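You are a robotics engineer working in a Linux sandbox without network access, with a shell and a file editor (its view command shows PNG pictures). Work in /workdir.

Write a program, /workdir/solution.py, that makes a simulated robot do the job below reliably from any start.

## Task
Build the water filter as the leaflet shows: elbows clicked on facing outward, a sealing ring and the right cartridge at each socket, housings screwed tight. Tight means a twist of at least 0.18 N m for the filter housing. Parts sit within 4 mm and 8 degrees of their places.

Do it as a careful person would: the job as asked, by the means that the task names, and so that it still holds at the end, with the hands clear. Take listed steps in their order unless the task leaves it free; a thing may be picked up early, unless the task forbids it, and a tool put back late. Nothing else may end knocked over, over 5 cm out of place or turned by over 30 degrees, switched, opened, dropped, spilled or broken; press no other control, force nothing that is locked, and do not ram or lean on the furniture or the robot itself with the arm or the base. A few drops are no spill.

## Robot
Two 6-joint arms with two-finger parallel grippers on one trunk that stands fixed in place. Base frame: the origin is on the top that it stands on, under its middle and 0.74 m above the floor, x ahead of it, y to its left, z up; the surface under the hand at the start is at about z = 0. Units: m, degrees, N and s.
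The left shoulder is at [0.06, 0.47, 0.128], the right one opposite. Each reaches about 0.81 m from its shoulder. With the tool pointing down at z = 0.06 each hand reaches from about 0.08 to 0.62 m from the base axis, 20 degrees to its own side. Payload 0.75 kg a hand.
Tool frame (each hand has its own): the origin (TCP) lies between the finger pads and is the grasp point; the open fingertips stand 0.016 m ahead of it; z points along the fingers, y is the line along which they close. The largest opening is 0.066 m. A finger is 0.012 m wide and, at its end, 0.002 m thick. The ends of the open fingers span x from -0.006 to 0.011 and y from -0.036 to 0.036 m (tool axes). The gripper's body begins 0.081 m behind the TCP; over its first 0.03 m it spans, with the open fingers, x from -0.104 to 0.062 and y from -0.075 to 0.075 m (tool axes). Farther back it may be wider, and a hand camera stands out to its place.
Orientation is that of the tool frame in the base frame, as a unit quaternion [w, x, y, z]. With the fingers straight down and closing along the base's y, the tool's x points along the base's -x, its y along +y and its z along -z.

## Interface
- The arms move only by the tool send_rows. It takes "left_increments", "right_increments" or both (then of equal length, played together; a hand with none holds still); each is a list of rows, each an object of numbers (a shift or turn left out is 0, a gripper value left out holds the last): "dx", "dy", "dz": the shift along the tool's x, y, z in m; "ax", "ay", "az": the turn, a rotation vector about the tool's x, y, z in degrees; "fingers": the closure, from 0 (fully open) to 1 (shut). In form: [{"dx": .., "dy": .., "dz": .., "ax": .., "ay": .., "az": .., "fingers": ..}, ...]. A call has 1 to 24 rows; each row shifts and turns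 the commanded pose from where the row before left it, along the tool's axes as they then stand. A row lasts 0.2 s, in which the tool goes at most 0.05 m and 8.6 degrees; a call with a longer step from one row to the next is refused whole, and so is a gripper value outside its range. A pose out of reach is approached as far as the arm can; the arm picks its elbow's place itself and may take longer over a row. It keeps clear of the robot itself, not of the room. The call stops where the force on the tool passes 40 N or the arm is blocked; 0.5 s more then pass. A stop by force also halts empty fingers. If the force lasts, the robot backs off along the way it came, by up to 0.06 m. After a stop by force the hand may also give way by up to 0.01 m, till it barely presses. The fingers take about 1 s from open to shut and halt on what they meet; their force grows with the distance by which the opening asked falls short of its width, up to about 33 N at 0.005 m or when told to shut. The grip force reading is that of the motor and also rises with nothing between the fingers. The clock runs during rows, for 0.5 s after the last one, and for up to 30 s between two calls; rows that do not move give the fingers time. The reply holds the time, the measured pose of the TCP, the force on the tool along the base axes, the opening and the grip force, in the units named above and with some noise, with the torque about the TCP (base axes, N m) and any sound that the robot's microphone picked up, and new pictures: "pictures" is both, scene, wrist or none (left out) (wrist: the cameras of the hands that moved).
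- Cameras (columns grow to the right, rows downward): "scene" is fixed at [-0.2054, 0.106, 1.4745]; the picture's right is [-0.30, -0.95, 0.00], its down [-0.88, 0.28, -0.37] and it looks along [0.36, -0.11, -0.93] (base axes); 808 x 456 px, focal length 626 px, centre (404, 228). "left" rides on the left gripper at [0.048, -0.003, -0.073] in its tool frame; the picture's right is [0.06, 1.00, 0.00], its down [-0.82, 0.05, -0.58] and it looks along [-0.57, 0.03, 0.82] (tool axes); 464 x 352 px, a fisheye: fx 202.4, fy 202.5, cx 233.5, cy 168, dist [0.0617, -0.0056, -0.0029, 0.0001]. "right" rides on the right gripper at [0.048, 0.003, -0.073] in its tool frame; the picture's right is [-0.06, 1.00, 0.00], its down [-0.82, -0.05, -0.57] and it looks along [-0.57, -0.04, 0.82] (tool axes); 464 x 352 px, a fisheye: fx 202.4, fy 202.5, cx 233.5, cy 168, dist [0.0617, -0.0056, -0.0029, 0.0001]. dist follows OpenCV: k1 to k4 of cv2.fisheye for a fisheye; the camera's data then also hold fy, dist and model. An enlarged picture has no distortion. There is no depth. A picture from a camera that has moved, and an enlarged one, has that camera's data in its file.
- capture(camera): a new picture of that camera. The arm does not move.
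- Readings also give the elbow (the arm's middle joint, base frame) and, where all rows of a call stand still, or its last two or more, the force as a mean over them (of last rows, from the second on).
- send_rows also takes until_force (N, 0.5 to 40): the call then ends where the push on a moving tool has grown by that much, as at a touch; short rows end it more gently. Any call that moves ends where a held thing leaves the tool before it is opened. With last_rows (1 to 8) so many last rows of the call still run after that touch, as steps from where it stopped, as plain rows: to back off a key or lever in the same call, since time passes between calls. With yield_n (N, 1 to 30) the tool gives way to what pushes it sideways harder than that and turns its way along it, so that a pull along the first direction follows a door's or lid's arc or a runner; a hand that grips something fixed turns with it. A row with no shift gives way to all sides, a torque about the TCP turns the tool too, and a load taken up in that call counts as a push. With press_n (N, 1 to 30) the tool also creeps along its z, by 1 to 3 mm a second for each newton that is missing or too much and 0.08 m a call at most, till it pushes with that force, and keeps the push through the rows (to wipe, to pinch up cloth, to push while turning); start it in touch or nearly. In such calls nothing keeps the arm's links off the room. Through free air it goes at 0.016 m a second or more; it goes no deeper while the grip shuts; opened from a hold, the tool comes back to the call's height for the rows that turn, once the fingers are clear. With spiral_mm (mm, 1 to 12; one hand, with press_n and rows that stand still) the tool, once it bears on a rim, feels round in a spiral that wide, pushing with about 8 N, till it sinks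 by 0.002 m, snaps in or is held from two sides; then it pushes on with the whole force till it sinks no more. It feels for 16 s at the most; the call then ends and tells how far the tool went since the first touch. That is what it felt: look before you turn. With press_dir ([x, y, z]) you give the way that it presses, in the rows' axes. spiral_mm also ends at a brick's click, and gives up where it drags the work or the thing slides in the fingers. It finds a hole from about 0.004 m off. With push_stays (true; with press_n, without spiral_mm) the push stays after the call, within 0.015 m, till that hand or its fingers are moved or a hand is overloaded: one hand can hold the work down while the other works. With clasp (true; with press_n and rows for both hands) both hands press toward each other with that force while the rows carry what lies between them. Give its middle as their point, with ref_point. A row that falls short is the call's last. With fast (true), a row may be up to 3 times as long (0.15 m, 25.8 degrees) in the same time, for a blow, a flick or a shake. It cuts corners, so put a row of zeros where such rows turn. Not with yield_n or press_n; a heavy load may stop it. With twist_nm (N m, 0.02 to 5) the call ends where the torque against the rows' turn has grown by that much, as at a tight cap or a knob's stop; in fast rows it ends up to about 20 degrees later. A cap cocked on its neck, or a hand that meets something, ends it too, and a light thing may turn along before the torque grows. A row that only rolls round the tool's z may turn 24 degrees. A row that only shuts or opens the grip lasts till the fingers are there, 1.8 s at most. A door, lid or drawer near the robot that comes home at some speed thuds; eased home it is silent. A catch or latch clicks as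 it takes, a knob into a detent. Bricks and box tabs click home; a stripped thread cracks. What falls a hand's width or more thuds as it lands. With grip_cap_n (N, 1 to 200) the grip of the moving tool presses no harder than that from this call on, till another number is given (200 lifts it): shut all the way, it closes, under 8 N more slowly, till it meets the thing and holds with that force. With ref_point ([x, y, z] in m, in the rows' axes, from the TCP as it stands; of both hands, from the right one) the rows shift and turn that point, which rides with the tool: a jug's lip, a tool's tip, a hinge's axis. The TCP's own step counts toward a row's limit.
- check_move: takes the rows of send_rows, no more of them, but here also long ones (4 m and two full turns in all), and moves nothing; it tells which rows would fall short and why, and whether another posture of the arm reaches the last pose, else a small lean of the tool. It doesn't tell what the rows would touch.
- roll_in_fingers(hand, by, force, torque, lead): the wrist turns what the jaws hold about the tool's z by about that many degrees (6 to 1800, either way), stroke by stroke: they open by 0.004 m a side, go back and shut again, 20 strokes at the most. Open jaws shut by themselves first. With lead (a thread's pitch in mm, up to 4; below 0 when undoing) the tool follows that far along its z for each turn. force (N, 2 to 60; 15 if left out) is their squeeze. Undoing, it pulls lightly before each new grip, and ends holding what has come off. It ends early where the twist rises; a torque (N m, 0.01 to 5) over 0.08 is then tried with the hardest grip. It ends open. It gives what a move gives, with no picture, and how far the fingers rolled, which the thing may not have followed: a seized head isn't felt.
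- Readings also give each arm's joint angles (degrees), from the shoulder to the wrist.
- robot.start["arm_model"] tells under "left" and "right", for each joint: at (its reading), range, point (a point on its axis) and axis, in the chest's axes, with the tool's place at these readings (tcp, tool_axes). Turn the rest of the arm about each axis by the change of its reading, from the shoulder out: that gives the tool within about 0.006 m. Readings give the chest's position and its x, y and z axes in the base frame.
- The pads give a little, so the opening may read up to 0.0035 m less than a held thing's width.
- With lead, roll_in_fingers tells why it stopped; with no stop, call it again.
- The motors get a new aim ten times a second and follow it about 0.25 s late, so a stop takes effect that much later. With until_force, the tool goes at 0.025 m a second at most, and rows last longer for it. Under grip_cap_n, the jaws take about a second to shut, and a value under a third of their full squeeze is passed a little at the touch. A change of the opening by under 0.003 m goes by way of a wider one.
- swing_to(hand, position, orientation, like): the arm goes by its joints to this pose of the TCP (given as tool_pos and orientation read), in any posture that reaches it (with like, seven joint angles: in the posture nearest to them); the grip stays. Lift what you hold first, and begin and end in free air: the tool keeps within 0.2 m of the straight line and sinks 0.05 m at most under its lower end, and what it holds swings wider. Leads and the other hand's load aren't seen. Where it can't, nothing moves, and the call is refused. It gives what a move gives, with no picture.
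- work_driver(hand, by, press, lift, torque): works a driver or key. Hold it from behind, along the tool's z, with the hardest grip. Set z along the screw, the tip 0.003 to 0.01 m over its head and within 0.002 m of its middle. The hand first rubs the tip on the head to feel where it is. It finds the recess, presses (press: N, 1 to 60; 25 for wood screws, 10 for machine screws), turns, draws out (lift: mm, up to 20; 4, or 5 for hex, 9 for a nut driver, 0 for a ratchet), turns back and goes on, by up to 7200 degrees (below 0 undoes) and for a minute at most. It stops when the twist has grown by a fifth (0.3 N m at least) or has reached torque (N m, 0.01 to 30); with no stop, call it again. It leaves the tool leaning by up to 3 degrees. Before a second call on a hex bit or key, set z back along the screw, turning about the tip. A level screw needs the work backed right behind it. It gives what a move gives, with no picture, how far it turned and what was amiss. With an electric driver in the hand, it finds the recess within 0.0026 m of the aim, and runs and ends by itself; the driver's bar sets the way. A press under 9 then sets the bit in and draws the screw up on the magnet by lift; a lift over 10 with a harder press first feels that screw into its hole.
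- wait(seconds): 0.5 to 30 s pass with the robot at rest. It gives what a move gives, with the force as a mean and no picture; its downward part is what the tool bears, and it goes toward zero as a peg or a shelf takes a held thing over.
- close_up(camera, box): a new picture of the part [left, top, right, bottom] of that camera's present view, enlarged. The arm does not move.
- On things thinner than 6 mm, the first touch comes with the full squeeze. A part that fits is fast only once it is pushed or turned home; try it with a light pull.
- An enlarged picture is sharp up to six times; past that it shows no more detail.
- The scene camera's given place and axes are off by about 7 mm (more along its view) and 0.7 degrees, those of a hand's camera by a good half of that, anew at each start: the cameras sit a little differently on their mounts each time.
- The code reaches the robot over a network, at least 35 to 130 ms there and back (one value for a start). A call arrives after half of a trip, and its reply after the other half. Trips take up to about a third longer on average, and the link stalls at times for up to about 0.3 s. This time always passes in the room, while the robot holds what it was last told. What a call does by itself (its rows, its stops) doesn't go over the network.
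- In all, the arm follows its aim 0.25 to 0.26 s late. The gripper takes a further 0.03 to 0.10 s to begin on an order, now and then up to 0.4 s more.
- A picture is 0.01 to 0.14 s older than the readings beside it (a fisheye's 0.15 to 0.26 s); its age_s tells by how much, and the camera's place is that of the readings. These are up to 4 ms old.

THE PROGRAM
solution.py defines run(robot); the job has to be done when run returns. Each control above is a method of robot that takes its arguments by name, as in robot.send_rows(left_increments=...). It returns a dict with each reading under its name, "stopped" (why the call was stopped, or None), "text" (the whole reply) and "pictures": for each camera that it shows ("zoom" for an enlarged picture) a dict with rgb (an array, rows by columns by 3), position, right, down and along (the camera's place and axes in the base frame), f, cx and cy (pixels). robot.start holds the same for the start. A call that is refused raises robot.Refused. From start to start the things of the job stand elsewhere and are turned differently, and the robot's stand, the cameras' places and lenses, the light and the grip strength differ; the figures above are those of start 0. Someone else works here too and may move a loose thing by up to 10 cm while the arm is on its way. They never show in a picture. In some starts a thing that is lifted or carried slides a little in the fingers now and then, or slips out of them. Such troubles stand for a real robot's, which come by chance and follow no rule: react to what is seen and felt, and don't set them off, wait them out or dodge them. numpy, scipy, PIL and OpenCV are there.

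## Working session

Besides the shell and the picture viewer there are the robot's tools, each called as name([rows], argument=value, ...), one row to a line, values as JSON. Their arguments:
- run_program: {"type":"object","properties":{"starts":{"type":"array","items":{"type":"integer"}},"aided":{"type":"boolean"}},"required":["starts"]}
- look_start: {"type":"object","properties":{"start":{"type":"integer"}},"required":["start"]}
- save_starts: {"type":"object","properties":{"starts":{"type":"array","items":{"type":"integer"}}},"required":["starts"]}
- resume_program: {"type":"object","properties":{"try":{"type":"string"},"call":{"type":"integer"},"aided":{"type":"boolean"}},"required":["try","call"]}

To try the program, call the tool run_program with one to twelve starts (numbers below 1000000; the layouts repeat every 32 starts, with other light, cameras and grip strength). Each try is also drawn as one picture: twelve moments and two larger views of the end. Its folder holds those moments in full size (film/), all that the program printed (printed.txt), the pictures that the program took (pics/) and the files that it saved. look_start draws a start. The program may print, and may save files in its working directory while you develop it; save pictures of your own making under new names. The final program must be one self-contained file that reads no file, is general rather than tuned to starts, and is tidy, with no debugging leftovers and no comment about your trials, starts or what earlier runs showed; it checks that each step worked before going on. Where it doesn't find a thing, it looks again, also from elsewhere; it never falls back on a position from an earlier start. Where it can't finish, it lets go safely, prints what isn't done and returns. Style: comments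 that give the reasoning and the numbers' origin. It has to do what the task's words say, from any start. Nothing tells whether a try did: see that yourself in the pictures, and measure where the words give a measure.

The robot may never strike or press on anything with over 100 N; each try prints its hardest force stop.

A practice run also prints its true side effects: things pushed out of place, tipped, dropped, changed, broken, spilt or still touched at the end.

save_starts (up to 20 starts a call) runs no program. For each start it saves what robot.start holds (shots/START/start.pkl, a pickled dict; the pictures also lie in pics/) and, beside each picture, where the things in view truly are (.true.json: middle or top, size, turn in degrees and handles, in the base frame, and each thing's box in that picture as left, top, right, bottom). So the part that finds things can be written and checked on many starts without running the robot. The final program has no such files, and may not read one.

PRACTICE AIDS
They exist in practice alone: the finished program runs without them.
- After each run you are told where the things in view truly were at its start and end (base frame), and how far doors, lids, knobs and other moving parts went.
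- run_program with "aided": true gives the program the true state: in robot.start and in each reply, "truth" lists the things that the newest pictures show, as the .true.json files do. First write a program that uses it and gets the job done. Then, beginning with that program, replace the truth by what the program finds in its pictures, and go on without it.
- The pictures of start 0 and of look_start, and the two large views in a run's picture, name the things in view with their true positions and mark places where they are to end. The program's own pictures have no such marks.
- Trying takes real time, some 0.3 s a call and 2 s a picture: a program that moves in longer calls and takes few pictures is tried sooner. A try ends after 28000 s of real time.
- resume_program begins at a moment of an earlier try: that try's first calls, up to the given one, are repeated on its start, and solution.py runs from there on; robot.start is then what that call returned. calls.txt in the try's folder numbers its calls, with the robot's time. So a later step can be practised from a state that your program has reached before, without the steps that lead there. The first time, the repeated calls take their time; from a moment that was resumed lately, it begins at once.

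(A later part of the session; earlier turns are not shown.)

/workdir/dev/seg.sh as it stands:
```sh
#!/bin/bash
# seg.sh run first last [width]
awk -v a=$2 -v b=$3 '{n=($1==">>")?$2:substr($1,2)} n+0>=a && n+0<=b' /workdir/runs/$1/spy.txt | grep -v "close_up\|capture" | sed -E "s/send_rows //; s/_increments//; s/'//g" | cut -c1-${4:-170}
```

```bash
cd /workdir/dev; ./seg.sh 039_start48 473 612 200 | cut -c1-190
```

```text
>> 473 see True sup 0.80 n139 [ 0.5  0.4 -0.2]mm [-0.2  0.1  0. ]deg
>> 473 SEATED filter housing True
>> 473 SCREW
>> 473 stroke right 9 lean 7
#474 t=686.1 {right: 2, grip_cap_n: 200} [0.4193, -0.0709, 0.2075] F[0.3, 1.1, -1.7] M[0.09, -0.06, 0.0] w=0.0662 
#475 t=688.3 {right: 8} [0.4356, -0.066, 0.2126] F[-4.5, -3.7, -1.9] M[0.06, -0.09, -0.02] w=0.0662 
>> 476 see True sup 0.81 n126 [-0.   0.8 -0.1]mm [ 0.   0.1 -0. ]deg
#477 t=690.3 {right: 6} [0.4356, -0.0619, 0.1866] F[6.7, 7.6, 3.2] M[-0.07, 0.05, 0.01] w=0.0662 
#478 t=691.3 {right: 2} [0.4351, -0.0623, 0.1833] F[6.7, 5.5, 1.6] M[-0.1, 0.05, 0.0] w=0.0662 
>> 479 see True sup 0.77 n125 [ 0.  -0.9 -0.5]mm [-0.2  0.1  0. ]deg
#480 t=693.6 {right: 6} [0.4366, -0.0596, 0.1624] F[2.4, 2.3, -0.7] M[0.07, -0.01, 0.02] w=0.0662 
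#481 t=694.6 {right: 2} [0.4361, -0.0596, 0.1576] F[6.3, 5.6, 1.1] M[-0.09, 0.06, -0.02] w=0.0662 
#482 t=695.9 {right: 3} [0.4359, -0.0593, 0.1653] F[5.3, 5.8, 2.0] M[-0.06, 0.08, 0.02] w=0.0662 
#483 t=697.0 {right: 3} [0.4362, -0.0613, 0.1539] F[5.5, 6.2, 2.2] M[-0.12, 0.08, -0.03] w=0.0662 
#484 t=698.0 {right: 2} [0.4359, -0.0612, 0.156] F[-1.5, -1.7, -0.3] M[0.07, -0.03, 0.02] w=0.0662 
#485 t=698.9 {right: 2} [0.436, -0.0589, 0.1642] F[-5.1, -4.4, -2.4] M[0.09, -0.05, -0.02] w=0.0662 
#486 t=700.1 {right: 3} [0.4364, -0.0597, 0.1589] F[-0.6, -0.1, 1.6] M[-0.03, 0.05, -0.01] w=0.0662 
#487 t=701.8 {right: 2, grip_cap_n: 200} [0.4366, -0.0598, 0.1588] F[-2.1, -1.2, 3.1] M[-0.06, 0.06, -0.01] w=0.0534 
#488 t=709.1 {right: 24, twist_nm: 0.15} [0.4369, -0.0612, 0.1574] F[-4.2, -5.8, 1.1] M[-0.17, -0.03, 0.05] w=0.0534 
#489 t=710.9 {right: 6, twist_nm: 0.15} [0.437, -0.0612, 0.1572] F[0.3, 0.5, 5.5] M[-0.38, -0.01, 0.03] w=0.0533 
>> 489 twist 0.06 z 156.9 F [0.3 0.5 5.5]
#490 t=712.4 {right: 2, grip_cap_n: 200} [0.437, -0.0611, 0.1573] F[0.7, 0.8, 0.1] M[-0.03, -0.01, -0.03] w=0.0662 
#491 t=715.8 {right: 14} [0.4349, -0.0586, 0.1546] F[-5.1, -4.1, -2.2] M[0.04, -0.11, -0.02] w=0.0662 
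#492 t=717.1 {right: 4} [0.436, -0.0605, 0.1607] F[-5.2, -5.1, -1.2] M[0.08, -0.05, 0.0] w=0.0662 
#493 t=718.1 {right: 2} [0.4358, -0.0596, 0.156] F[1.9, 1.8, -0.7] M[0.1, 0.03, -0.01] w=0.0662 
#494 t=719.8 {right: 2, grip_cap_n: 200} [0.4371, -0.0608, 0.1561] F[7.0, 5.7, 1.0] M[-0.13, 0.25, 0.0] w=0.0544 
#495 t=726.3 {right: 24, twist_nm: 0.15} [0.4378, -0.0639, 0.1546] F[-5.3, -7.6, 0.1] M[-0.25, -0.09, 0.04] w=0.0544 
#496 t=728.1 {right: 6, twist_nm: 0.15} [0.4378, -0.0639, 0.1545] F[-5.4, -7.6, -0.1] M[-0.2, 0.06, 0.04] w=0.0544 
>> 496 twist 0.06 z 154.2 F [-5.4 -7.6 -0.1]
#497 t=730.1 {right: 2, grip_cap_n: 200} [0.4379, -0.0639, 0.1546] F[-3.5, -3.7, -0.8] M[0.05, -0.05, 0.02] w=0.0658 
#498 t=733.4 {right: 14} [0.4347, -0.0566, 0.1569] F[-4.1, -4.4, -0.9] M[0.02, -0.15, -0.03] w=0.0658 
#499 t=734.6 {right: 3} [0.4349, -0.0583, 0.1609] F[3.5, 4.4, 0.5] M[0.02, -0.05, -0.03] w=0.0658 
#500 t=735.8 {right: 3} [0.436, -0.0615, 0.1532] F[-0.1, 0.8, 1.4] M[-0.07, 0.08, 0.07] w=0.0658 
#501 t=736.7 {right: 2} [0.4363, -0.0612, 0.1545] F[-4.4, -4.8, -3.1] M[0.11, -0.04, 0.02] w=0.0658 
#502 t=738.4 {right: 2, grip_cap_n: 200} [0.4381, -0.0614, 0.153] F[3.5, 2.0, 8.0] M[-0.21, 0.13, 0.0] w=0.0543 
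#503 t=743.7 {right: 24, twist_nm: 0.15} [0.4394, -0.0658, 0.1514] F[-0.5, -3.0, 1.1] M[-0.02, 0.22, 0.02] w=0.0543 
#504 t=745.5 {right: 6, twist_nm: 0.15} [0.4395, -0.0661, 0.1512] F[-2.6, -7.5, 0.4] M[0.01, 0.01, 0.07] w=0.0543 
>> 504 twist 0.07 z 150.9 F [-2.6 -7.5  0.4]
#505 t=746.6 {right: 2, grip_cap_n: 200} [0.4349, -0.0601, 0.1536] F[-0.1, -2.5, 1.0] M[-0.1, 0.1, -0.02] w=0.0662 
#506 t=750.0 {right: 14} [0.4348, -0.0599, 0.1555] F[-4.0, -4.1, -1.1] M[-0.06, 0.02, -0.02] w=0.0662 
#507 t=751.1 {right: 3} [0.4356, -0.059, 0.1589] F[-5.6, -5.1, -1.9] M[0.08, -0.07, 0.0] w=0.0662 
#508 t=752.1 {right: 2} [0.4361, -0.0597, 0.1551] F[2.3, 2.0, 0.3] M[0.03, 0.02, 0.0] w=0.0662 
#509 t=753.8 {right: 2, grip_cap_n: 200} [0.4389, -0.0621, 0.1549] F[0.2, -0.5, -4.4] M[0.23, -0.35, -0.02] w=0.0533 
#510 t=761.8 {right: 24, twist_nm: 0.15} [0.4419, -0.0673, 0.1534] F[1.2, -1.6, 9.7] M[-0.55, 0.28, -0.02] w=0.0533 
#511 t=764.8 {right: 6, twist_nm: 0.15} [0.442, -0.0676, 0.1533] F[-3.4, -7.8, 3.5] M[0.13, -0.01, 0.07] w=0.0533 
>> 511 twist 0.06 z 152.9 F [-3.4 -7.8  3.5]
#512 t=765.9 {right: 2, grip_cap_n: 200} [0.4366, -0.0607, 0.1532] F[-2.0, -3.7, 1.5] M[-0.05, 0.03, -0.04] w=0.0659 
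#513 t=769.3 {right: 14} [0.4346, -0.0592, 0.1529] F[-5.3, -5.0, -1.7] M[0.03, -0.13, -0.07] w=0.0659 
#514 t=770.6 {right: 4} [0.4355, -0.0588, 0.1572] F[-3.9, -4.6, -1.3] M[0.08, -0.03, 0.0] w=0.0659 
#515 t=771.6 {right: 2} [0.4356, -0.0599, 0.1545] F[5.7, 6.4, 1.2] M[-0.08, 0.06, 0.01] w=0.0659 
#516 t=773.2 {right: 2, grip_cap_n: 200} [0.4387, -0.0637, 0.1543] F[-0.6, -1.1, -4.5] M[0.24, -0.24, -0.03] w=0.0545 
#517 t=781.8 {right: 24, twist_nm: 0.15} [0.442, -0.0671, 0.1527] F[-5.7, -10.5, 1.1] M[0.05, 0.15, 0.1] w=0.0545 
#518 t=783.6 {right: 6, twist_nm: 0.15} [0.4423, -0.0668, 0.1527] F[-6.6, -12.2, -0.6] M[0.33, -0.05, 0.11] w=0.0545 
>> 518 twist 0.08 z 152.3 F [ -6.6 -12.2  -0.6]
#519 t=784.7 {right: 2, grip_cap_n: 200} [0.4391, -0.0614, 0.1518] F[2.4, -0.3, 3.7] M[-0.21, 0.05, -0.02] w=0.0658 
#520 t=788.1 {right: 14} [0.4349, -0.0592, 0.1537] F[-4.2, -5.5, -1.1] M[0.0, -0.16, -0.03] w=0.0658 
#521 t=789.2 {right: 3} [0.435, -0.059, 0.1536] F[-2.9, -2.8, -1.5] M[0.07, -0.05, -0.05] w=0.0658 
#522 t=790.2 {right: 2} [0.4352, -0.0591, 0.1567] F[6.1, 5.7, 1.0] M[-0.13, 0.07, 0.02] w=0.0658 
#523 t=791.1 {right: 2} [0.435, -0.0592, 0.154] F[0.8, 1.4, 1.6] M[-0.1, 0.07, 0.0] w=0.0658 
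#524 t=792.1 {right: 2} [0.4351, -0.059, 0.1514] F[-4.5, -4.9, -2.2] M[0.01, -0.12, -0.01] w=0.0658 
#525 t=793.0 {right: 2} [0.4353, -0.0599, 0.1548] F[6.5, 5.5, 0.8] M[-0.06, 0.09, -0.02] w=0.0658 
#526 t=794.0 {right: 2} [0.4353, -0.0606, 0.1535] F[1.9, 1.6, 1.0] M[-0.06, 0.07, 0.03] w=0.0658 
#527 t=795.4 {right: 2, grip_cap_n: 200} [0.4389, -0.0638, 0.1531] F[-3.4, -3.2, -0.1] M[0.15, -0.31, -0.02] w=0.055 
#528 t=801.9 {right: 24, twist_nm: 0.15} [0.4406, -0.0662, 0.1514] F[-5.1, -9.8, 3.9] M[0.13, 0.12, 0.05] w=0.0547 
#529 t=803.7 {right: 6, twist_nm: 0.15} [0.4405, -0.0664, 0.1514] F[-8.5, -13.6, 1.4] M[0.33, 0.01, 0.09] w=0.0547 
>> 529 twist 0.06 z 151.1 F [ -8.5 -13.6   1.4]
#530 t=804.8 {right: 2, grip_cap_n: 200} [0.437, -0.0604, 0.1506] F[-1.8, -4.6, 3.1] M[-0.12, 0.07, -0.02] w=0.0663 
#531 t=808.2 {right: 14} [0.4349, -0.0574, 0.1504] F[-4.5, -4.8, -1.3] M[0.04, -0.13, -0.04] w=0.0663 
#532 t=809.5 {right: 4} [0.4349, -0.0601, 0.1561] F[1.1, 0.8, -1.6] M[0.05, -0.03, -0.01] w=0.0663 
#533 t=810.5 {right: 2} [0.4366, -0.0585, 0.149] F[-4.3, -3.9, -2.7] M[0.09, -0.08, -0.02] w=0.0663 
#534 t=811.6 {right: 2} [0.436, -0.0597, 0.1564] F[-0.2, 0.5, 0.4] M[0.01, 0.02, -0.02] w=0.0663 
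#535 t=812.6 {right: 2} [0.437, -0.0596, 0.152] F[4.5, 4.1, 0.4] M[-0.1, 0.07, 0.0] w=0.0663 
#536 t=814.0 {right: 2, grip_cap_n: 200} [0.4397, -0.0615, 0.151] F[7.5, 6.8, 4.0] M[-0.2, 0.39, -0.03] w=0.053 
#537 t=822.1 {right: 24, twist_nm: 0.15} [0.4427, -0.0691, 0.1495] F[-3.6, -9.0, 2.2] M[0.37, -0.23, 0.08] w=0.053 
#538 t=823.9 {right: 6, twist_nm: 0.15} [0.4428, -0.0701, 0.1492] F[-3.4, -9.8, 3.3] M[0.51, 0.14, 0.12] w=0.053 
>> 538 twist 0.08 z 148.9 F [-3.4 -9.8  3.3]
#539 t=825.0 {right: 2, grip_cap_n: 200} [0.436, -0.0628, 0.1472] F[0.8, -0.2, 3.4] M[-0.16, 0.05, -0.07] w=0.0662 
#540 t=828.4 {right: 14} [0.4354, -0.0593, 0.1471] F[-3.9, -4.6, -1.5] M[0.02, -0.15, -0.07] w=0.0662 
#541 t=829.8 {right: 4} [0.4354, -0.0596, 0.1534] F[2.1, 0.9, -2.8] M[0.08, -0.11, -0.03] w=0.0662 
#542 t=830.7 {right: 2} [0.4359, -0.059, 0.1545] F[5.9, 4.9, 1.9] M[-0.07, 0.06, 0.06] w=0.0662 
#543 t=831.7 {right: 2} [0.4349, -0.0612, 0.1496] F[-3.2, -3.5, -0.4] M[0.06, -0.1, 0.01] w=0.0662 
#544 t=832.6 {right: 2} [0.4374, -0.0583, 0.1572] F[1.0, 1.2, 2.0] M[-0.06, 0.06, -0.01] w=0.0662 
#545 t=833.8 {right: 3} [0.4367, -0.0595, 0.1497] F[1.8, 1.5, 1.1] M[0.03, -0.08, 0.02] w=0.0662 
#546 t=834.8 {right: 2} [0.4364, -0.0598, 0.1496] F[4.3, 3.0, 0.2] M[-0.02, -0.09, -0.01] w=0.0662 
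#547 t=836.5 {right: 2, grip_cap_n: 200} [0.44, -0.0631, 0.1496] F[6.5, 4.3, -0.2] M[0.04, 0.14, 0.0] w=0.0545 
#548 t=844.2 {right: 24, twist_nm: 0.15} [0.4437, -0.0701, 0.148] F[-2.0, -8.7, 4.8] M[0.03, -0.11, 0.05] w=0.0544 
#549 t=846.0 {right: 6, twist_nm: 0.15} [0.4432, -0.0716, 0.1476] F[-2.1, -9.5, 5.6] M[0.18, 0.03, 0.06] w=0.0544 
>> 549 twist 0.04 z 147.3 F [-2.1 -9.5  5.6]
#550 t=847.1 {right: 2, grip_cap_n: 200} [0.4355, -0.0645, 0.1418] F[-3.8, -8.6, 2.2] M[-0.03, -0.03, 0.03] w=0.0661 
#551 t=850.5 {right: 14} [0.4347, -0.0597, 0.1468] F[-3.1, -5.2, -2.5] M[0.0, -0.11, -0.04] w=0.0661 
#552 t=851.8 {right: 4} [0.4352, -0.0577, 0.1534] F[-3.8, -5.5, -3.2] M[0.09, -0.1, -0.06] w=0.0661 
#553 t=852.8 {right: 2} [0.4353, -0.0579, 0.1504] F[6.8, 6.6, 0.8] M[-0.06, 0.07, 0.03] w=0.0661 
#554 t=853.8 {right: 2} [0.4347, -0.0593, 0.1514] F[6.7, 6.4, 1.3] M[-0.04, 0.1, 0.02] w=0.0661 
#555 t=854.7 {right: 2} [0.4347, -0.0593, 0.1517] F[5.6, 5.4, 0.6] M[-0.11, 0.05, 0.0] w=0.0661 
#556 t=855.7 {right: 2} [0.4362, -0.0595, 0.149] F[-5.4, -5.6, -2.2] M[0.1, -0.02, -0.01] w=0.0661 
#557 t=856.6 {right: 2} [0.4362, -0.0604, 0.1508] F[6.5, 5.9, 1.0] M[-0.09, 0.02, 0.01] w=0.0661 
#558 t=858.3 {right: 2, grip_cap_n: 200} [0.44, -0.0636, 0.1507] F[5.6, 5.0, -0.3] M[-0.24, -0.04, -0.01] w=0.0532 
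#559 t=866.9 {right: 24, twist_nm: 0.15} [0.4434, -0.0702, 0.1496] F[-4.9, -11.2, 0.1] M[0.4, -0.16, 0.09] w=0.0532 
#560 t=868.6 {right: 6, twist_nm: 0.15} [0.4432, -0.0713, 0.1492] F[-5.0, -11.2, 0.2] M[0.28, 0.12, 0.05] w=0.0532 
>> 560 twist 0.03 z 148.9 F [ -5.  -11.2   0.2]
#561 t=869.8 {right: 2, grip_cap_n: 200} [0.4388, -0.0651, 0.1481] F[-5.5, -9.4, -1.0] M[0.05, -0.07, 0.01] w=0.0658 
#562 t=873.1 {right: 14} [0.4348, -0.0589, 0.1507] F[-1.0, -4.7, -1.8] M[-0.03, -0.08, -0.04] w=0.0658 
#563 t=874.3 {right: 3} [0.4353, -0.0583, 0.1515] F[1.4, 0.4, 0.6] M[-0.1, 0.09, 0.04] w=0.0658 
#564 t=875.2 {right: 2} [0.4354, -0.058, 0.1517] F[7.1, 6.1, 0.4] M[-0.06, 0.11, 0.03] w=0.0658 
#565 t=876.2 {right: 2} [0.4351, -0.0584, 0.1519] F[8.1, 7.4, 1.5] M[-0.09, 0.05, 0.06] w=0.0658 
#566 t=877.1 {right: 2} [0.4347, -0.0601, 0.1497] F[-0.1, -1.0, 0.8] M[0.03, -0.15, 0.05] w=0.0658 
#567 t=878.1 {right: 2} [0.435, -0.0591, 0.1487] F[2.9, 2.2, 1.4] M[-0.13, 0.02, -0.01] w=0.0658 
#568 t=879.0 {right: 2} [0.4347, -0.0601, 0.152] F[6.0, 6.5, 2.7] M[-0.03, 0.13, 0.01] w=0.0658 
#569 t=880.7 {right: 2, grip_cap_n: 200} [0.4393, -0.0642, 0.1521] F[6.3, 5.8, 0.0] M[-0.22, -0.05, 0.02] w=0.0528 
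#570 t=886.9 {right: 24, twist_nm: 0.15} [0.4434, -0.0697, 0.1506] F[-5.1, -11.2, 2.0] M[0.0, 0.06, 0.14] w=0.0528 
#571 t=888.6 {right: 6, twist_nm: 0.15} [0.4436, -0.0702, 0.1502] F[-0.9, -7.9, 3.6] M[0.06, 0.14, 0.09] w=0.0528 
>> 571 twist 0.09 z 149.9 F [-0.9 -7.9  3.6]
#572 t=889.8 {right: 2, grip_cap_n: 200} [0.438, -0.0636, 0.1496] F[-1.0, -4.7, 1.9] M[-0.18, 0.02, 0.02] w=0.0658 
#573 t=893.1 {right: 14} [0.4348, -0.059, 0.1483] F[-2.6, -6.1, -1.1] M[0.01, -0.1, -0.05] w=0.0658 
#574 t=894.5 {right: 4} [0.4354, -0.0569, 0.1527] F[-3.7, -5.8, -2.6] M[0.02, -0.12, -0.02] w=0.0658 
#575 t=895.5 {right: 2} [0.4345, -0.0595, 0.1505] F[7.3, 5.8, 0.7] M[-0.06, 0.13, 0.02] w=0.0658 
#576 t=896.4 {right: 2} [0.4341, -0.0604, 0.1518] F[-4.5, -4.7, -1.6] M[0.11, -0.07, 0.01] w=0.0658 
#577 t=897.4 {right: 2} [0.435, -0.0585, 0.1499] F[-2.3, -2.4, -1.0] M[0.01, -0.04, -0.01] w=0.0658 
#578 t=898.3 {right: 2} [0.4349, -0.0589, 0.1505] F[4.4, 5.4, 1.8] M[-0.05, 0.08, 0.03] w=0.0658 
#579 t=899.3 {right: 2} [0.437, -0.0609, 0.1503] F[-3.2, -3.7, -0.9] M[0.06, -0.07, 0.0] w=0.0658 
#580 t=900.6 {right: 2, grip_cap_n: 200} [0.4398, -0.0632, 0.1496] F[-2.8, -2.6, -0.1] M[-0.11, -0.32, -0.01] w=0.0529 
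#581 t=907.7 {right: 24, twist_nm: 0.15} [0.4438, -0.0688, 0.1484] F[-0.1, -6.3, 9.1] M[0.17, 0.38, 0.11] w=0.0529 
#582 t=909.5 {right: 6, twist_nm: 0.15} [0.4438, -0.0694, 0.1479] F[-5.7, -12.7, 0.4] M[0.14, 0.19, 0.13] w=0.0529 
>> 582 twist 0.12 z 147.6 F [ -5.7 -12.7   0.4]
#583 t=910.6 {right: 2, grip_cap_n: 200} [0.4391, -0.0632, 0.1474] F[-6.7, -10.1, -0.3] M[0.04, -0.05, -0.01] w=0.066 
#584 t=914.0 {right: 14} [0.435, -0.0579, 0.1496] F[-3.5, -4.7, -2.5] M[0.07, -0.11, 0.02] w=0.066 
#585 t=915.3 {right: 4} [0.4347, -0.0587, 0.1522] F[-3.6, -4.0, -2.9] M[0.13, -0.05, 0.01] w=0.066 
#586 t=916.3 {right: 2} [0.4348, -0.0585, 0.153] F[4.9, 6.4, 0.9] M[-0.07, 0.04, -0.01] w=0.066 
#587 t=917.2 {right: 2} [0.4349, -0.0588, 0.1522] F[7.0, 5.9, 1.1] M[-0.12, 0.06, 0.02] w=0.066 
#588 t=918.2 {right: 2} [0.4348, -0.0598, 0.1481] F[1.2, 0.7, 1.6] M[-0.05, 0.09, 0.02] w=0.066 
#589 t=919.1 {right: 2} [0.4351, -0.0604, 0.1481] F[-3.4, -2.7, -1.0] M[0.07, -0.03, 0.0] w=0.066 
#590 t=920.1 {right: 2} [0.4366, -0.0606, 0.1525] F[-4.9, -5.1, -2.0] M[0.06, -0.12, -0.03] w=0.066 
#591 t=921.8 {right: 2, grip_cap_n: 200} [0.4401, -0.0627, 0.1523] F[-4.8, -5.5, -0.9] M[0.07, -0.5, 0.0] w=0.0533 
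#592 t=924.0 {right: 24, twist_nm: 0.15} [0.4409, -0.0652, 0.1519] F[1.5, 0.4, 2.4] M[-0.27, 0.01, -0.02] w=0.0533 stopped in row 5 (right hand): the torque grew by the amount asked; the com
>> 592 twist -0.01 z 150.8 F [1.5 0.4 2.4]
#593 t=925.3 {right: 3} [0.4409, -0.0653, 0.1518] F[3.4, 3.6, -0.5] M[0.07, 0.25, 0.04] w=0.0533 
>> 593 twist 0.0 z 150.7 F [ 3.4  3.6 -0.5]
#594 t=926.4 {right: 3} [0.441, -0.0654, 0.1518] F[-1.2, -1.5, -7.5] M[0.0, -0.11, 0.08] w=0.0533 
>> 594 twist 0.09 z 150.8 F [-1.2 -1.5 -7.5]
#595 t=927.6 {right: 3} [0.4412, -0.0655, 0.1518] F[-0.9, -1.8, -6.0] M[0.03, -0.21, 0.03] w=0.0533 
>> 595 twist 0.05 z 150.8 F [-0.9 -1.8 -6. ]
#596 t=928.8 {right: 3} [0.4413, -0.0656, 0.1517] F[2.0, 1.5, -3.2] M[0.02, -0.13, 0.08] w=0.0533 
>> 596 twist 0.09 z 150.7 F [ 2.   1.5 -3.2]
#597 t=934.9 {right: 24, twist_nm: 0.15} [0.4441, -0.0707, 0.1505] F[-8.1, -12.4, 6.0] M[0.27, 0.21, 0.1] w=0.0533 
>> 597 twist 0.08 z 150.2 F [ -8.1 -12.4   6. ]
#598 t=936.1 {right: 2, grip_cap_n: 200} [0.4391, -0.0636, 0.1443] F[-1.0, -3.3, 3.8] M[-0.25, 0.1, -0.05] w=0.0659 
#599 t=939.4 {right: 14} [0.4358, -0.0595, 0.15] F[-3.4, -4.6, -1.2] M[0.07, -0.08, -0.02] w=0.0659 
#600 t=940.6 {right: 3} [0.4359, -0.0593, 0.1526] F[-3.4, -4.9, -3.3] M[0.09, -0.02, 0.02] w=0.0659 
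#601 t=941.5 {right: 2} [0.4356, -0.0607, 0.1514] F[-2.4, -3.4, -0.7] M[0.09, -0.04, 0.01] w=0.0659 
#602 t=943.2 {right: 2, grip_cap_n: 200} [0.4405, -0.0652, 0.1507] F[2.3, -1.5, 4.4] M[-0.19, -0.18, 0.02] w=0.0531 
#603 t=951.1 {right: 24, twist_nm: 0.15} [0.4436, -0.0698, 0.1493] F[-5.9, -14.3, 0.6] M[0.12, -0.22, 0.08] w=0.0531 
#604 t=952.8 {right: 6, twist_nm: 0.15} [0.4434, -0.0701, 0.1494] F[-6.7, -14.7, 1.8] M[0.01, 0.06, 0.13] w=0.0531 
>> 604 twist 0.13 z 149.1 F [ -6.7 -14.7   1.8]
#605 t=954.0 {right: 2, grip_cap_n: 200} [0.4414, -0.0647, 0.1483] F[1.7, -1.8, 5.2] M[-0.26, 0.05, 0.0] w=0.0658 
#606 t=957.3 {right: 14} [0.4357, -0.0599, 0.1503] F[-0.7, -5.9, -0.4] M[-0.02, -0.16, 0.02] w=0.0658 
#607 t=958.5 {right: 3} [0.4358, -0.0599, 0.1508] F[-1.8, -6.1, -4.4] M[0.14, -0.04, 0.05] w=0.0658 
#608 t=959.8 {right: 2, grip_cap_n: 200} [0.4403, -0.0636, 0.151] F[5.3, 0.0, 3.2] M[-0.2, -0.04, 0.05] w=0.0531 
#609 t=967.2 {right: 24, twist_nm: 0.15} [0.4337, -0.0574, 0.1496] F[-2.4, -8.8, -3.3] M[0.42, -0.32, 0.06] w=0.0531 
#610 t=968.9 {right: 6, twist_nm: 0.15} [0.4335, -0.058, 0.1495] F[-0.3, -9.0, 0.5] M[0.2, -0.05, 0.1] w=0.0531 
>> 610 twist 0.08 z 149.2 F [-0.3 -9.   0.5]
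#611 t=970.1 {right: 2, grip_cap_n: 200} [0.425, -0.0505, 0.1494] F[0.5, -4.0, 1.7] M[-0.14, 0.0, -0.02] w=0.0659 
#612 t=973.5 {right: 14} [0.4303, -0.0556, 0.1507] F[-1.4, -1.2, -1.5] M[-0.02, 0.01, -0.01] w=0.0659 
>> 612 TROUBLE the housing does not get tight
>> 612 RECOVER
```

```bash
cd /workdir/dev; ./seg.sh 039_start58 673 764 200 | cut -c1-190
```

```text
>> 673 see True sup 0.86 n134 [1.  0.3 0.7]mm [ 0.  -0.3  0. ]deg
>> 673 SEATED filter housing True
>> 673 SCREW
>> 673 stroke right 19 lean 0
#674 t=1093.5 {right: 2, grip_cap_n: 200} [0.1873, -0.0656, 0.2079] F[0.5, 0.9, -2.4] M[0.08, 0.0, 0.02] w=0.0661 
#675 t=1098.6 {right: 22} [0.1931, -0.0622, 0.2131] F[-1.4, -5.3, -2.5] M[0.09, -0.03, -0.03] w=0.0661 
>> 676 see True sup 0.82 n113 [-0.4 -1.   0. ]mm [-0.4  0.2  0. ]deg
#677 t=1100.9 {right: 6} [0.1911, -0.0611, 0.1892] F[2.2, 5.0, 1.6] M[-0.1, 0.01, -0.01] w=0.0661 
#678 t=1102.1 {right: 3} [0.1926, -0.0607, 0.1829] F[1.4, 0.5, 1.1] M[-0.1, 0.01, 0.0] w=0.0661 
#679 t=1103.1 {right: 2} [0.1914, -0.0641, 0.1814] F[-1.2, -1.3, -0.1] M[0.06, -0.05, 0.0] w=0.0661 
#680 t=1104.1 {right: 2} [0.1912, -0.0623, 0.1817] F[0.1, -1.2, -1.7] M[-0.04, 0.02, 0.0] w=0.0661 
#681 t=1105.2 {right: 2} [0.1917, -0.061, 0.1821] F[0.8, 1.6, -1.0] M[-0.03, 0.0, -0.03] w=0.0661 
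>> 682 see True sup 0.83 n116 [0.3 0.3 0.5]mm [ 0.2  0.1 -0. ]deg
#683 t=1107.2 {right: 5} [0.1922, -0.0625, 0.1644] F[1.6, 4.4, 0.7] M[-0.09, 0.03, 0.0] w=0.0661 
#684 t=1108.4 {right: 3} [0.1916, -0.062, 0.1563] F[0.0, 0.5, 2.4] M[-0.1, 0.03, -0.03] w=0.0661 
#685 t=1109.5 {right: 2} [0.1923, -0.0638, 0.1583] F[0.0, 0.7, -1.2] M[0.0, 0.05, 0.0] w=0.0661 
#686 t=1110.5 {right: 2} [0.1922, -0.0618, 0.1583] F[-0.3, 0.2, -1.4] M[-0.09, 0.0, 0.03] w=0.0661 
#687 t=1111.7 {right: 3} [0.1892, -0.0623, 0.1622] F[0.0, 0.0, -2.2] M[0.1, 0.0, -0.01] w=0.0661 
#688 t=1112.7 {right: 2} [0.1929, -0.0611, 0.1612] F[-0.2, 0.8, 0.7] M[-0.07, 0.04, 0.0] w=0.0661 
#689 t=1113.8 {right: 2} [0.1916, -0.0634, 0.1574] F[-0.3, 1.0, 1.0] M[0.07, -0.05, 0.02] w=0.0661 
#690 t=1115.5 {right: 2, grip_cap_n: 200} [0.1917, -0.0624, 0.1569] F[-0.2, 1.7, -0.1] M[0.04, 0.0, 0.02] w=0.0545 
#691 t=1121.0 {right: 24, twist_nm: 0.15} [0.1912, -0.0641, 0.1564] F[0.8, 5.1, -2.2] M[-0.13, -0.23, 0.01] w=0.0542 
#692 t=1126.4 {right: 24, twist_nm: 0.15} [0.1911, -0.0644, 0.1555] F[1.3, 4.5, -6.8] M[0.05, -0.06, 0.04] w=0.0542 
#693 t=1129.8 {right: 14, twist_nm: 0.15} [0.1912, -0.0645, 0.1552] F[0.2, 1.9, -9.5] M[0.3, -0.1, 0.05] w=0.0542 
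>> 693 twist 0.07 z 153.9 F [ 0.2  1.9 -9.5]
#694 t=1131.0 {right: 2, grip_cap_n: 200} [0.1934, -0.0649, 0.1553] F[1.1, 1.7, -8.1] M[0.28, -0.04, -0.02] w=0.0661 
#695 t=1136.4 {right: 24} [0.1861, -0.0593, 0.1614] F[0.2, -0.4, -1.9] M[0.09, -0.01, -0.03] w=0.0661 
#696 t=1137.7 {right: 3} [0.1832, -0.0591, 0.1618] F[-2.3, 1.2, -0.1] M[-0.02, 0.05, -0.1] w=0.0661 
#697 t=1139.1 {right: 4} [0.1971, -0.0649, 0.1579] F[-0.9, -3.1, -1.1] M[0.07, 0.01, -0.03] w=0.0661 
#698 t=1140.3 {right: 3} [0.1944, -0.0637, 0.1582] F[2.6, 2.5, 1.6] M[-0.14, 0.01, 0.05] w=0.0661 
#699 t=1141.3 {right: 2} [0.1912, -0.0624, 0.1561] F[1.7, -1.3, 2.8] M[-0.27, -0.04, 0.0] w=0.0661 
#700 t=1143.1 {right: 2, grip_cap_n: 200} [0.1884, -0.0649, 0.1562] F[-1.6, -8.8, 7.2] M[0.01, 0.14, 0.0] w=0.0532 
#701 t=1148.5 {right: 24, twist_nm: 0.15} [0.1861, -0.0569, 0.1542] F[-3.0, -3.7, 0.6] M[-0.18, -0.75, 0.04] w=0.0532 
#702 t=1154.0 {right: 24, twist_nm: 0.15} [0.1873, -0.0578, 0.1532] F[-1.4, 0.0, 5.8] M[-0.79, -0.4, 0.09] w=0.0532 
#703 t=1157.4 {right: 14, twist_nm: 0.15} [0.1873, -0.0583, 0.1528] F[-2.8, -3.0, 4.8] M[0.19, -0.15, 0.07] w=0.0532 
>> 703 twist 0.08 z 151.5 F [-2.8 -3.   4.8]
#704 t=1158.6 {right: 2, grip_cap_n: 200} [0.1912, -0.0585, 0.1526] F[0.9, 1.4, 1.1] M[-0.12, 0.02, 0.01] w=0.0659 
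#705 t=1164.0 {right: 24} [0.1919, -0.0636, 0.1583] F[0.6, 4.0, -0.1] M[-0.05, 0.01, -0.01] w=0.0659 
#706 t=1165.2 {right: 3} [0.1919, -0.0636, 0.1578] F[1.8, 4.6, 0.1] M[-0.11, 0.01, 0.02] w=0.0659 
#707 t=1166.3 {right: 2} [0.1906, -0.0622, 0.1569] F[-0.8, -4.7, -1.5] M[0.06, -0.1, -0.01] w=0.0659 
#708 t=1167.3 {right: 2} [0.1923, -0.0606, 0.1565] F[0.7, 1.4, 1.9] M[-0.06, 0.1, -0.01] w=0.0659 
#709 t=1168.3 {right: 2} [0.1924, -0.0633, 0.1532] F[0.2, 1.3, 1.3] M[0.09, 0.02, 0.01] w=0.0659 
#710 t=1169.3 {right: 2} [0.1912, -0.0643, 0.1544] F[1.3, 2.7, -0.9] M[0.08, -0.06, 0.01] w=0.0659 
#711 t=1170.3 {right: 2} [0.1907, -0.0614, 0.1569] F[0.8, 1.1, -1.4] M[-0.14, -0.02, 0.01] w=0.0659 
#712 t=1171.4 {right: 2} [0.1915, -0.0614, 0.157] F[-1.1, -1.1, 0.1] M[0.04, -0.01, -0.01] w=0.0659 
#713 t=1173.1 {right: 2, grip_cap_n: 200} [0.1919, -0.0609, 0.1571] F[0.2, 1.9, -0.4] M[-0.22, 0.07, 0.0] w=0.0527 
#714 t=1181.7 {right: 24, twist_nm: 0.15} [0.186, -0.0643, 0.1563] F[-4.2, -6.8, 10.4] M[0.01, -0.58, 0.12] w=0.0528 
#715 t=1187.2 {right: 24, twist_nm: 0.15} [0.1797, -0.0598, 0.1552] F[-4.1, 2.5, 5.0] M[-0.75, -0.14, 0.09] w=0.0528 
#716 t=1191.1 {right: 14, twist_nm: 0.15} [0.1798, -0.0567, 0.1554] F[-2.6, 7.9, 5.8] M[-0.6, 0.21, 0.09] w=0.0528 
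>> 716 twist 0.05 z 154.3 F [-2.6  7.9  5.8]
#717 t=1192.3 {right: 2, grip_cap_n: 200} [0.1915, -0.0617, 0.1546] F[1.0, 1.7, 0.6] M[0.04, 0.0, 0.0] w=0.066 
#718 t=1197.7 {right: 24} [0.1897, -0.0646, 0.1515] F[-0.3, 0.4, -0.3] M[0.03, 0.01, 0.0] w=0.066 
#719 t=1198.9 {right: 3} [0.1899, -0.0646, 0.1513] F[-0.2, -1.3, -0.3] M[0.1, -0.01, -0.03] w=0.066 
#720 t=1200.4 {right: 4} [0.1923, -0.0635, 0.158] F[-0.1, 0.2, -2.1] M[0.02, 0.03, -0.01] w=0.066 
#721 t=1201.6 {right: 3} [0.1918, -0.061, 0.1521] F[-0.3, -1.2, 0.7] M[-0.02, -0.02, 0.03] w=0.066 
#722 t=1202.6 {right: 2} [0.1908, -0.0628, 0.1536] F[1.4, 4.9, -0.5] M[0.1, 0.01, 0.02] w=0.066 
#723 t=1204.0 {right: 2, grip_cap_n: 200} [0.1918, -0.0625, 0.1541] F[3.7, 9.4, -1.0] M[-0.15, 0.01, -0.01] w=0.0529 
#724 t=1211.1 {right: 24, twist_nm: 0.15} [0.1844, -0.0646, 0.1533] F[-4.4, -11.0, 8.9] M[0.03, -0.16, 0.06] w=0.0531 
#725 t=1216.5 {right: 24, twist_nm: 0.15} [0.1779, -0.059, 0.1521] F[-4.0, -2.1, 4.0] M[-0.27, -0.22, 0.08] w=0.0531 
#726 t=1219.9 {right: 14, twist_nm: 0.15} [0.1785, -0.0557, 0.152] F[-1.0, 8.2, 7.2] M[-0.61, 0.13, 0.06] w=0.0531 
>> 726 twist 0.02 z 150.8 F [-1.   8.2  7.2]
#727 t=1221.2 {right: 2, grip_cap_n: 200} [0.189, -0.0611, 0.15] F[0.3, 0.5, 0.9] M[-0.09, 0.03, -0.01] w=0.0661 
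#728 t=1226.6 {right: 24} [0.1928, -0.0653, 0.1539] F[-1.2, -1.4, -1.3] M[0.06, 0.0, -0.01] w=0.0661 
#729 t=1227.8 {right: 3} [0.1932, -0.0642, 0.1537] F[1.6, 4.0, -0.4] M[-0.04, 0.03, 0.0] w=0.0661 
#730 t=1229.0 {right: 3} [0.1896, -0.0625, 0.1518] F[-1.7, -4.0, -1.7] M[0.09, -0.04, -0.01] w=0.0661 
#731 t=1230.1 {right: 2} [0.1925, -0.0614, 0.1522] F[2.4, 5.3, 1.1] M[-0.08, 0.04, 0.02] w=0.0661 
#732 t=1231.1 {right: 2} [0.1912, -0.0634, 0.1503] F[-0.3, -0.7, 1.1] M[0.14, -0.04, 0.02] w=0.0661 
#733 t=1232.8 {right: 2, grip_cap_n: 200} [0.1944, -0.0633, 0.1495] F[2.2, 1.0, 0.2] M[0.33, -0.03, -0.03] w=0.0505 
#734 t=1238.7 {right: 24, twist_nm: 0.15} [0.1812, -0.0612, 0.1485] F[-1.9, 5.0, -1.6] M[-0.16, -0.75, 0.1] w=0.0505 
#735 t=1244.1 {right: 24, twist_nm: 0.15} [0.1706, -0.0588, 0.1487] F[-5.1, 3.0, -6.2] M[-0.28, -0.18, 0.08] w=0.0505 
#736 t=1247.5 {right: 14, twist_nm: 0.15} [0.1716, -0.0595, 0.1483] F[-4.4, 1.5, -6.5] M[0.23, -0.02, 0.02] w=0.0503 
>> 736 twist 0.04 z 146.7 F [-4.4  1.5 -6.5]
#737 t=1248.7 {right: 2, grip_cap_n: 200} [0.186, -0.0634, 0.1486] F[0.9, 2.5, 0.0] M[-0.08, 0.12, 0.0] w=0.0659 
#738 t=1254.2 {right: 24} [0.1903, -0.061, 0.1521] F[-2.0, -3.0, -1.1] M[0.07, 0.05, -0.04] w=0.0659 
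#739 t=1255.4 {right: 3} [0.1938, -0.0618, 0.1519] F[-0.2, -2.3, 0.6] M[-0.07, 0.05, 0.0] w=0.0659 
#740 t=1256.6 {right: 3} [0.1919, -0.0628, 0.1556] F[1.7, 5.2, 0.7] M[-0.06, 0.01, 0.01] w=0.0659 
#741 t=1257.8 {right: 3} [0.191, -0.0613, 0.1501] F[1.5, 1.0, 1.8] M[-0.12, 0.0, -0.02] w=0.0659 
#742 t=1258.8 {right: 2} [0.1908, -0.0625, 0.1495] F[-0.2, -0.1, 1.2] M[0.09, -0.04, 0.01] w=0.0659 
#743 t=1260.3 {right: 2, grip_cap_n: 200} [0.1902, -0.0661, 0.1485] F[-2.0, -5.9, 8.5] M[0.12, -0.03, 0.05] w=0.0529 
#744 t=1261.5 {right: 24, twist_nm: 0.15} [0.1902, -0.0662, 0.1485] F[-0.5, -1.3, 2.0] M[0.49, -0.08, 0.01] w=0.0529 stopped in row 3 (right hand): the torque grew by the amount asked; the c
>> 744 twist 0.05 z 147.0 F [-0.5 -1.3  2. ]
#745 t=1262.7 {right: 3} [0.1901, -0.0664, 0.1485] F[-1.5, -4.0, -1.3] M[0.61, -0.08, 0.08] w=0.0529 
>> 745 twist 0.13 z 147.0 F [-1.5 -4.  -1.3]
#746 t=1264.0 {right: 3} [0.1901, -0.0664, 0.1485] F[-0.8, -2.9, 1.4] M[0.57, -0.38, 0.1] w=0.0529 
>> 746 twist 0.13 z 146.9 F [-0.8 -2.9  1.4]
#747 t=1265.2 {right: 3} [0.1899, -0.0666, 0.1485] F[-0.2, -3.4, 4.8] M[0.33, -0.18, 0.12] w=0.0529 
>> 747 twist 0.14 z 147.0 F [-0.2 -3.4  4.8]
#748 t=1266.4 {right: 3} [0.1898, -0.0667, 0.1483] F[-0.5, -1.7, 2.3] M[0.44, -0.22, 0.07] w=0.0529 
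>> 748 twist 0.1 z 146.7 F [-0.5 -1.7  2.3]
#749 t=1272.3 {right: 24, twist_nm: 0.15} [0.178, -0.0592, 0.1474] F[-5.7, -2.2, -6.0] M[-0.23, -0.11, 0.1] w=0.0526 
#750 t=1277.7 {right: 24, twist_nm: 0.15} [0.1698, -0.056, 0.1468] F[-6.7, 2.7, -4.8] M[0.17, 0.04, 0.12] w=0.0525 
#751 t=1280.9 {right: 13, twist_nm: 0.15} [0.1732, -0.0568, 0.1465] F[-5.5, -1.4, 1.6] M[0.69, -0.01, -0.08] w=0.0525 
>> 751 twist -0.02 z 145.0 F [-5.5 -1.4  1.6]
#752 t=1282.1 {right: 2, grip_cap_n: 200} [0.1908, -0.0633, 0.1464] F[-1.0, -2.3, -1.2] M[0.05, 0.04, 0.03] w=0.0661 
#753 t=1287.6 {right: 24} [0.1905, -0.0602, 0.1544] F[0.7, 1.5, -0.9] M[0.02, -0.02, 0.0] w=0.0661 
#754 t=1288.8 {right: 3} [0.1905, -0.0602, 0.1546] F[1.3, 2.5, -0.7] M[-0.06, -0.01, -0.02] w=0.0661 
#755 t=1290.0 {right: 3} [0.1931, -0.0625, 0.152] F[-1.4, -1.3, 1.3] M[0.1, -0.06, 0.02] w=0.0661 
#756 t=1291.0 {right: 2} [0.1916, -0.0626, 0.1514] F[0.9, 4.0, -0.2] M[0.01, 0.07, -0.03] w=0.0661 
#757 t=1292.5 {right: 2, grip_cap_n: 200} [0.1908, -0.0642, 0.1504] F[1.6, 0.7, 0.3] M[-0.08, 0.02, 0.02] w=0.0517 
#758 t=1299.5 {right: 24, twist_nm: 0.15} [0.1792, -0.0619, 0.1495] F[-8.5, -9.5, 10.0] M[-0.05, -0.58, 0.14] w=0.0521 
#759 t=1304.9 {right: 24, twist_nm: 0.15} [0.1707, -0.0549, 0.1487] F[-6.2, 4.4, 6.5] M[-0.81, -0.2, 0.1] w=0.0521 
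#760 t=1309.5 {right: 14, twist_nm: 0.15} [0.1711, -0.0519, 0.1483] F[-6.3, 6.8, 1.3] M[0.35, -0.16, 0.12] w=0.0521 
>> 760 twist 0.15 z 146.9 F [-6.3  6.8  1.3]
#761 t=1310.8 {right: 2, grip_cap_n: 200} [0.1933, -0.0606, 0.1477] F[-0.1, 0.3, 1.4] M[0.11, -0.06, -0.07] w=0.0659 
#762 t=1316.2 {right: 24} [0.1885, -0.0645, 0.1525] F[0.6, 1.1, -1.1] M[0.11, -0.02, 0.02] w=0.0659 
#763 t=1317.4 {right: 3} [0.1882, -0.0645, 0.1526] F[1.9, 3.0, -0.3] M[-0.03, -0.02, -0.01] w=0.0659 
>> 763 TROUBLE the housing does not get tight
>> 763 RECOVER
#764 t=1318.4 {left: 2, grip_cap_n: 200} [0.2546, 0.4052, 0.2965] F[-0.6, -0.1, -0.3] M[0.01, 0.02, -0.01] w=0.0658 
```

```bash
cd /workdir/runs; ls 039_start48 | grep -v "^o0\|^k0\|^ck_" ; for r in 039_*; do echo "== $r"; grep -B1 "^#.*grip_cap_n" $r/spy.txt | grep ">> .* twist" | sed -E 's/.*F \[ *([-0-9.]+) +([-0-9.]+) +([-0-9.]+) *\]/\3/' | tr '\n' ' '; echo; done; cat 039_start48/printed.txt
```

```text
calls.txt
film
film.png
pics
printed.txt
solution.py
spy.txt
== 039_start45
4.7 1. 3.3 0.6 0.4 -0.6 -12.6 1.7 5.6 1.1 -1.8 -9.9 -1.8 2.7 2.1 
== 039_start46
1.2 -0.1 1.9 -1.5 -1.4 0. 5.5 4.2 -8.2 0.2 -8.4 3.6 5.4 -2. 0.7 
== 039_start48
5.5 -0.1 0.4 3.5 -0.6 1.4 3.3 5.6 0.2 3.6 0.4 6. 1.8 0.5 11.9 5.7 3.8 1.5 0.1 -0.5 -1.6 -7.5 4.5 -0.4 0.7 6.9 0.5 0.1 0.8 1.6 
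== 039_start49
0.4 1.7 5.8 7.1 6. -4.6 1.2 3.8 -8.1 1. 4.6 2.3 -1.3 2.7 -2.7 
== 039_start51
4. 0.5 -1. 3.5 5.1 2.7 1.3 3. 3.4 1. 5.4 0.1 3.5 8.2 0.8 
== 039_start52
-3.5 0.7 0.1 4.3 -1.8 -1. 0.4 3.6 2.4 0.4 -5.1 6. 4.4 8. -6.4 0.1 
== 039_start58
0.1 0.4 -0.4 1.7 1.5 5.3 0.9 -7.4 -6.4 -0.7 -9.5 4.8 5.8 7.2 -6.5 1.6 1.3 -0.4 -0.1 
== 039_start59
1.1 0. -12.6 12.3 0. 10.6 -8.3 4.7 11.1 -4.5 -9. 2.8 0.2 4.6 0.5 
Setback: the housing does not get tight.
The filter is built.
```

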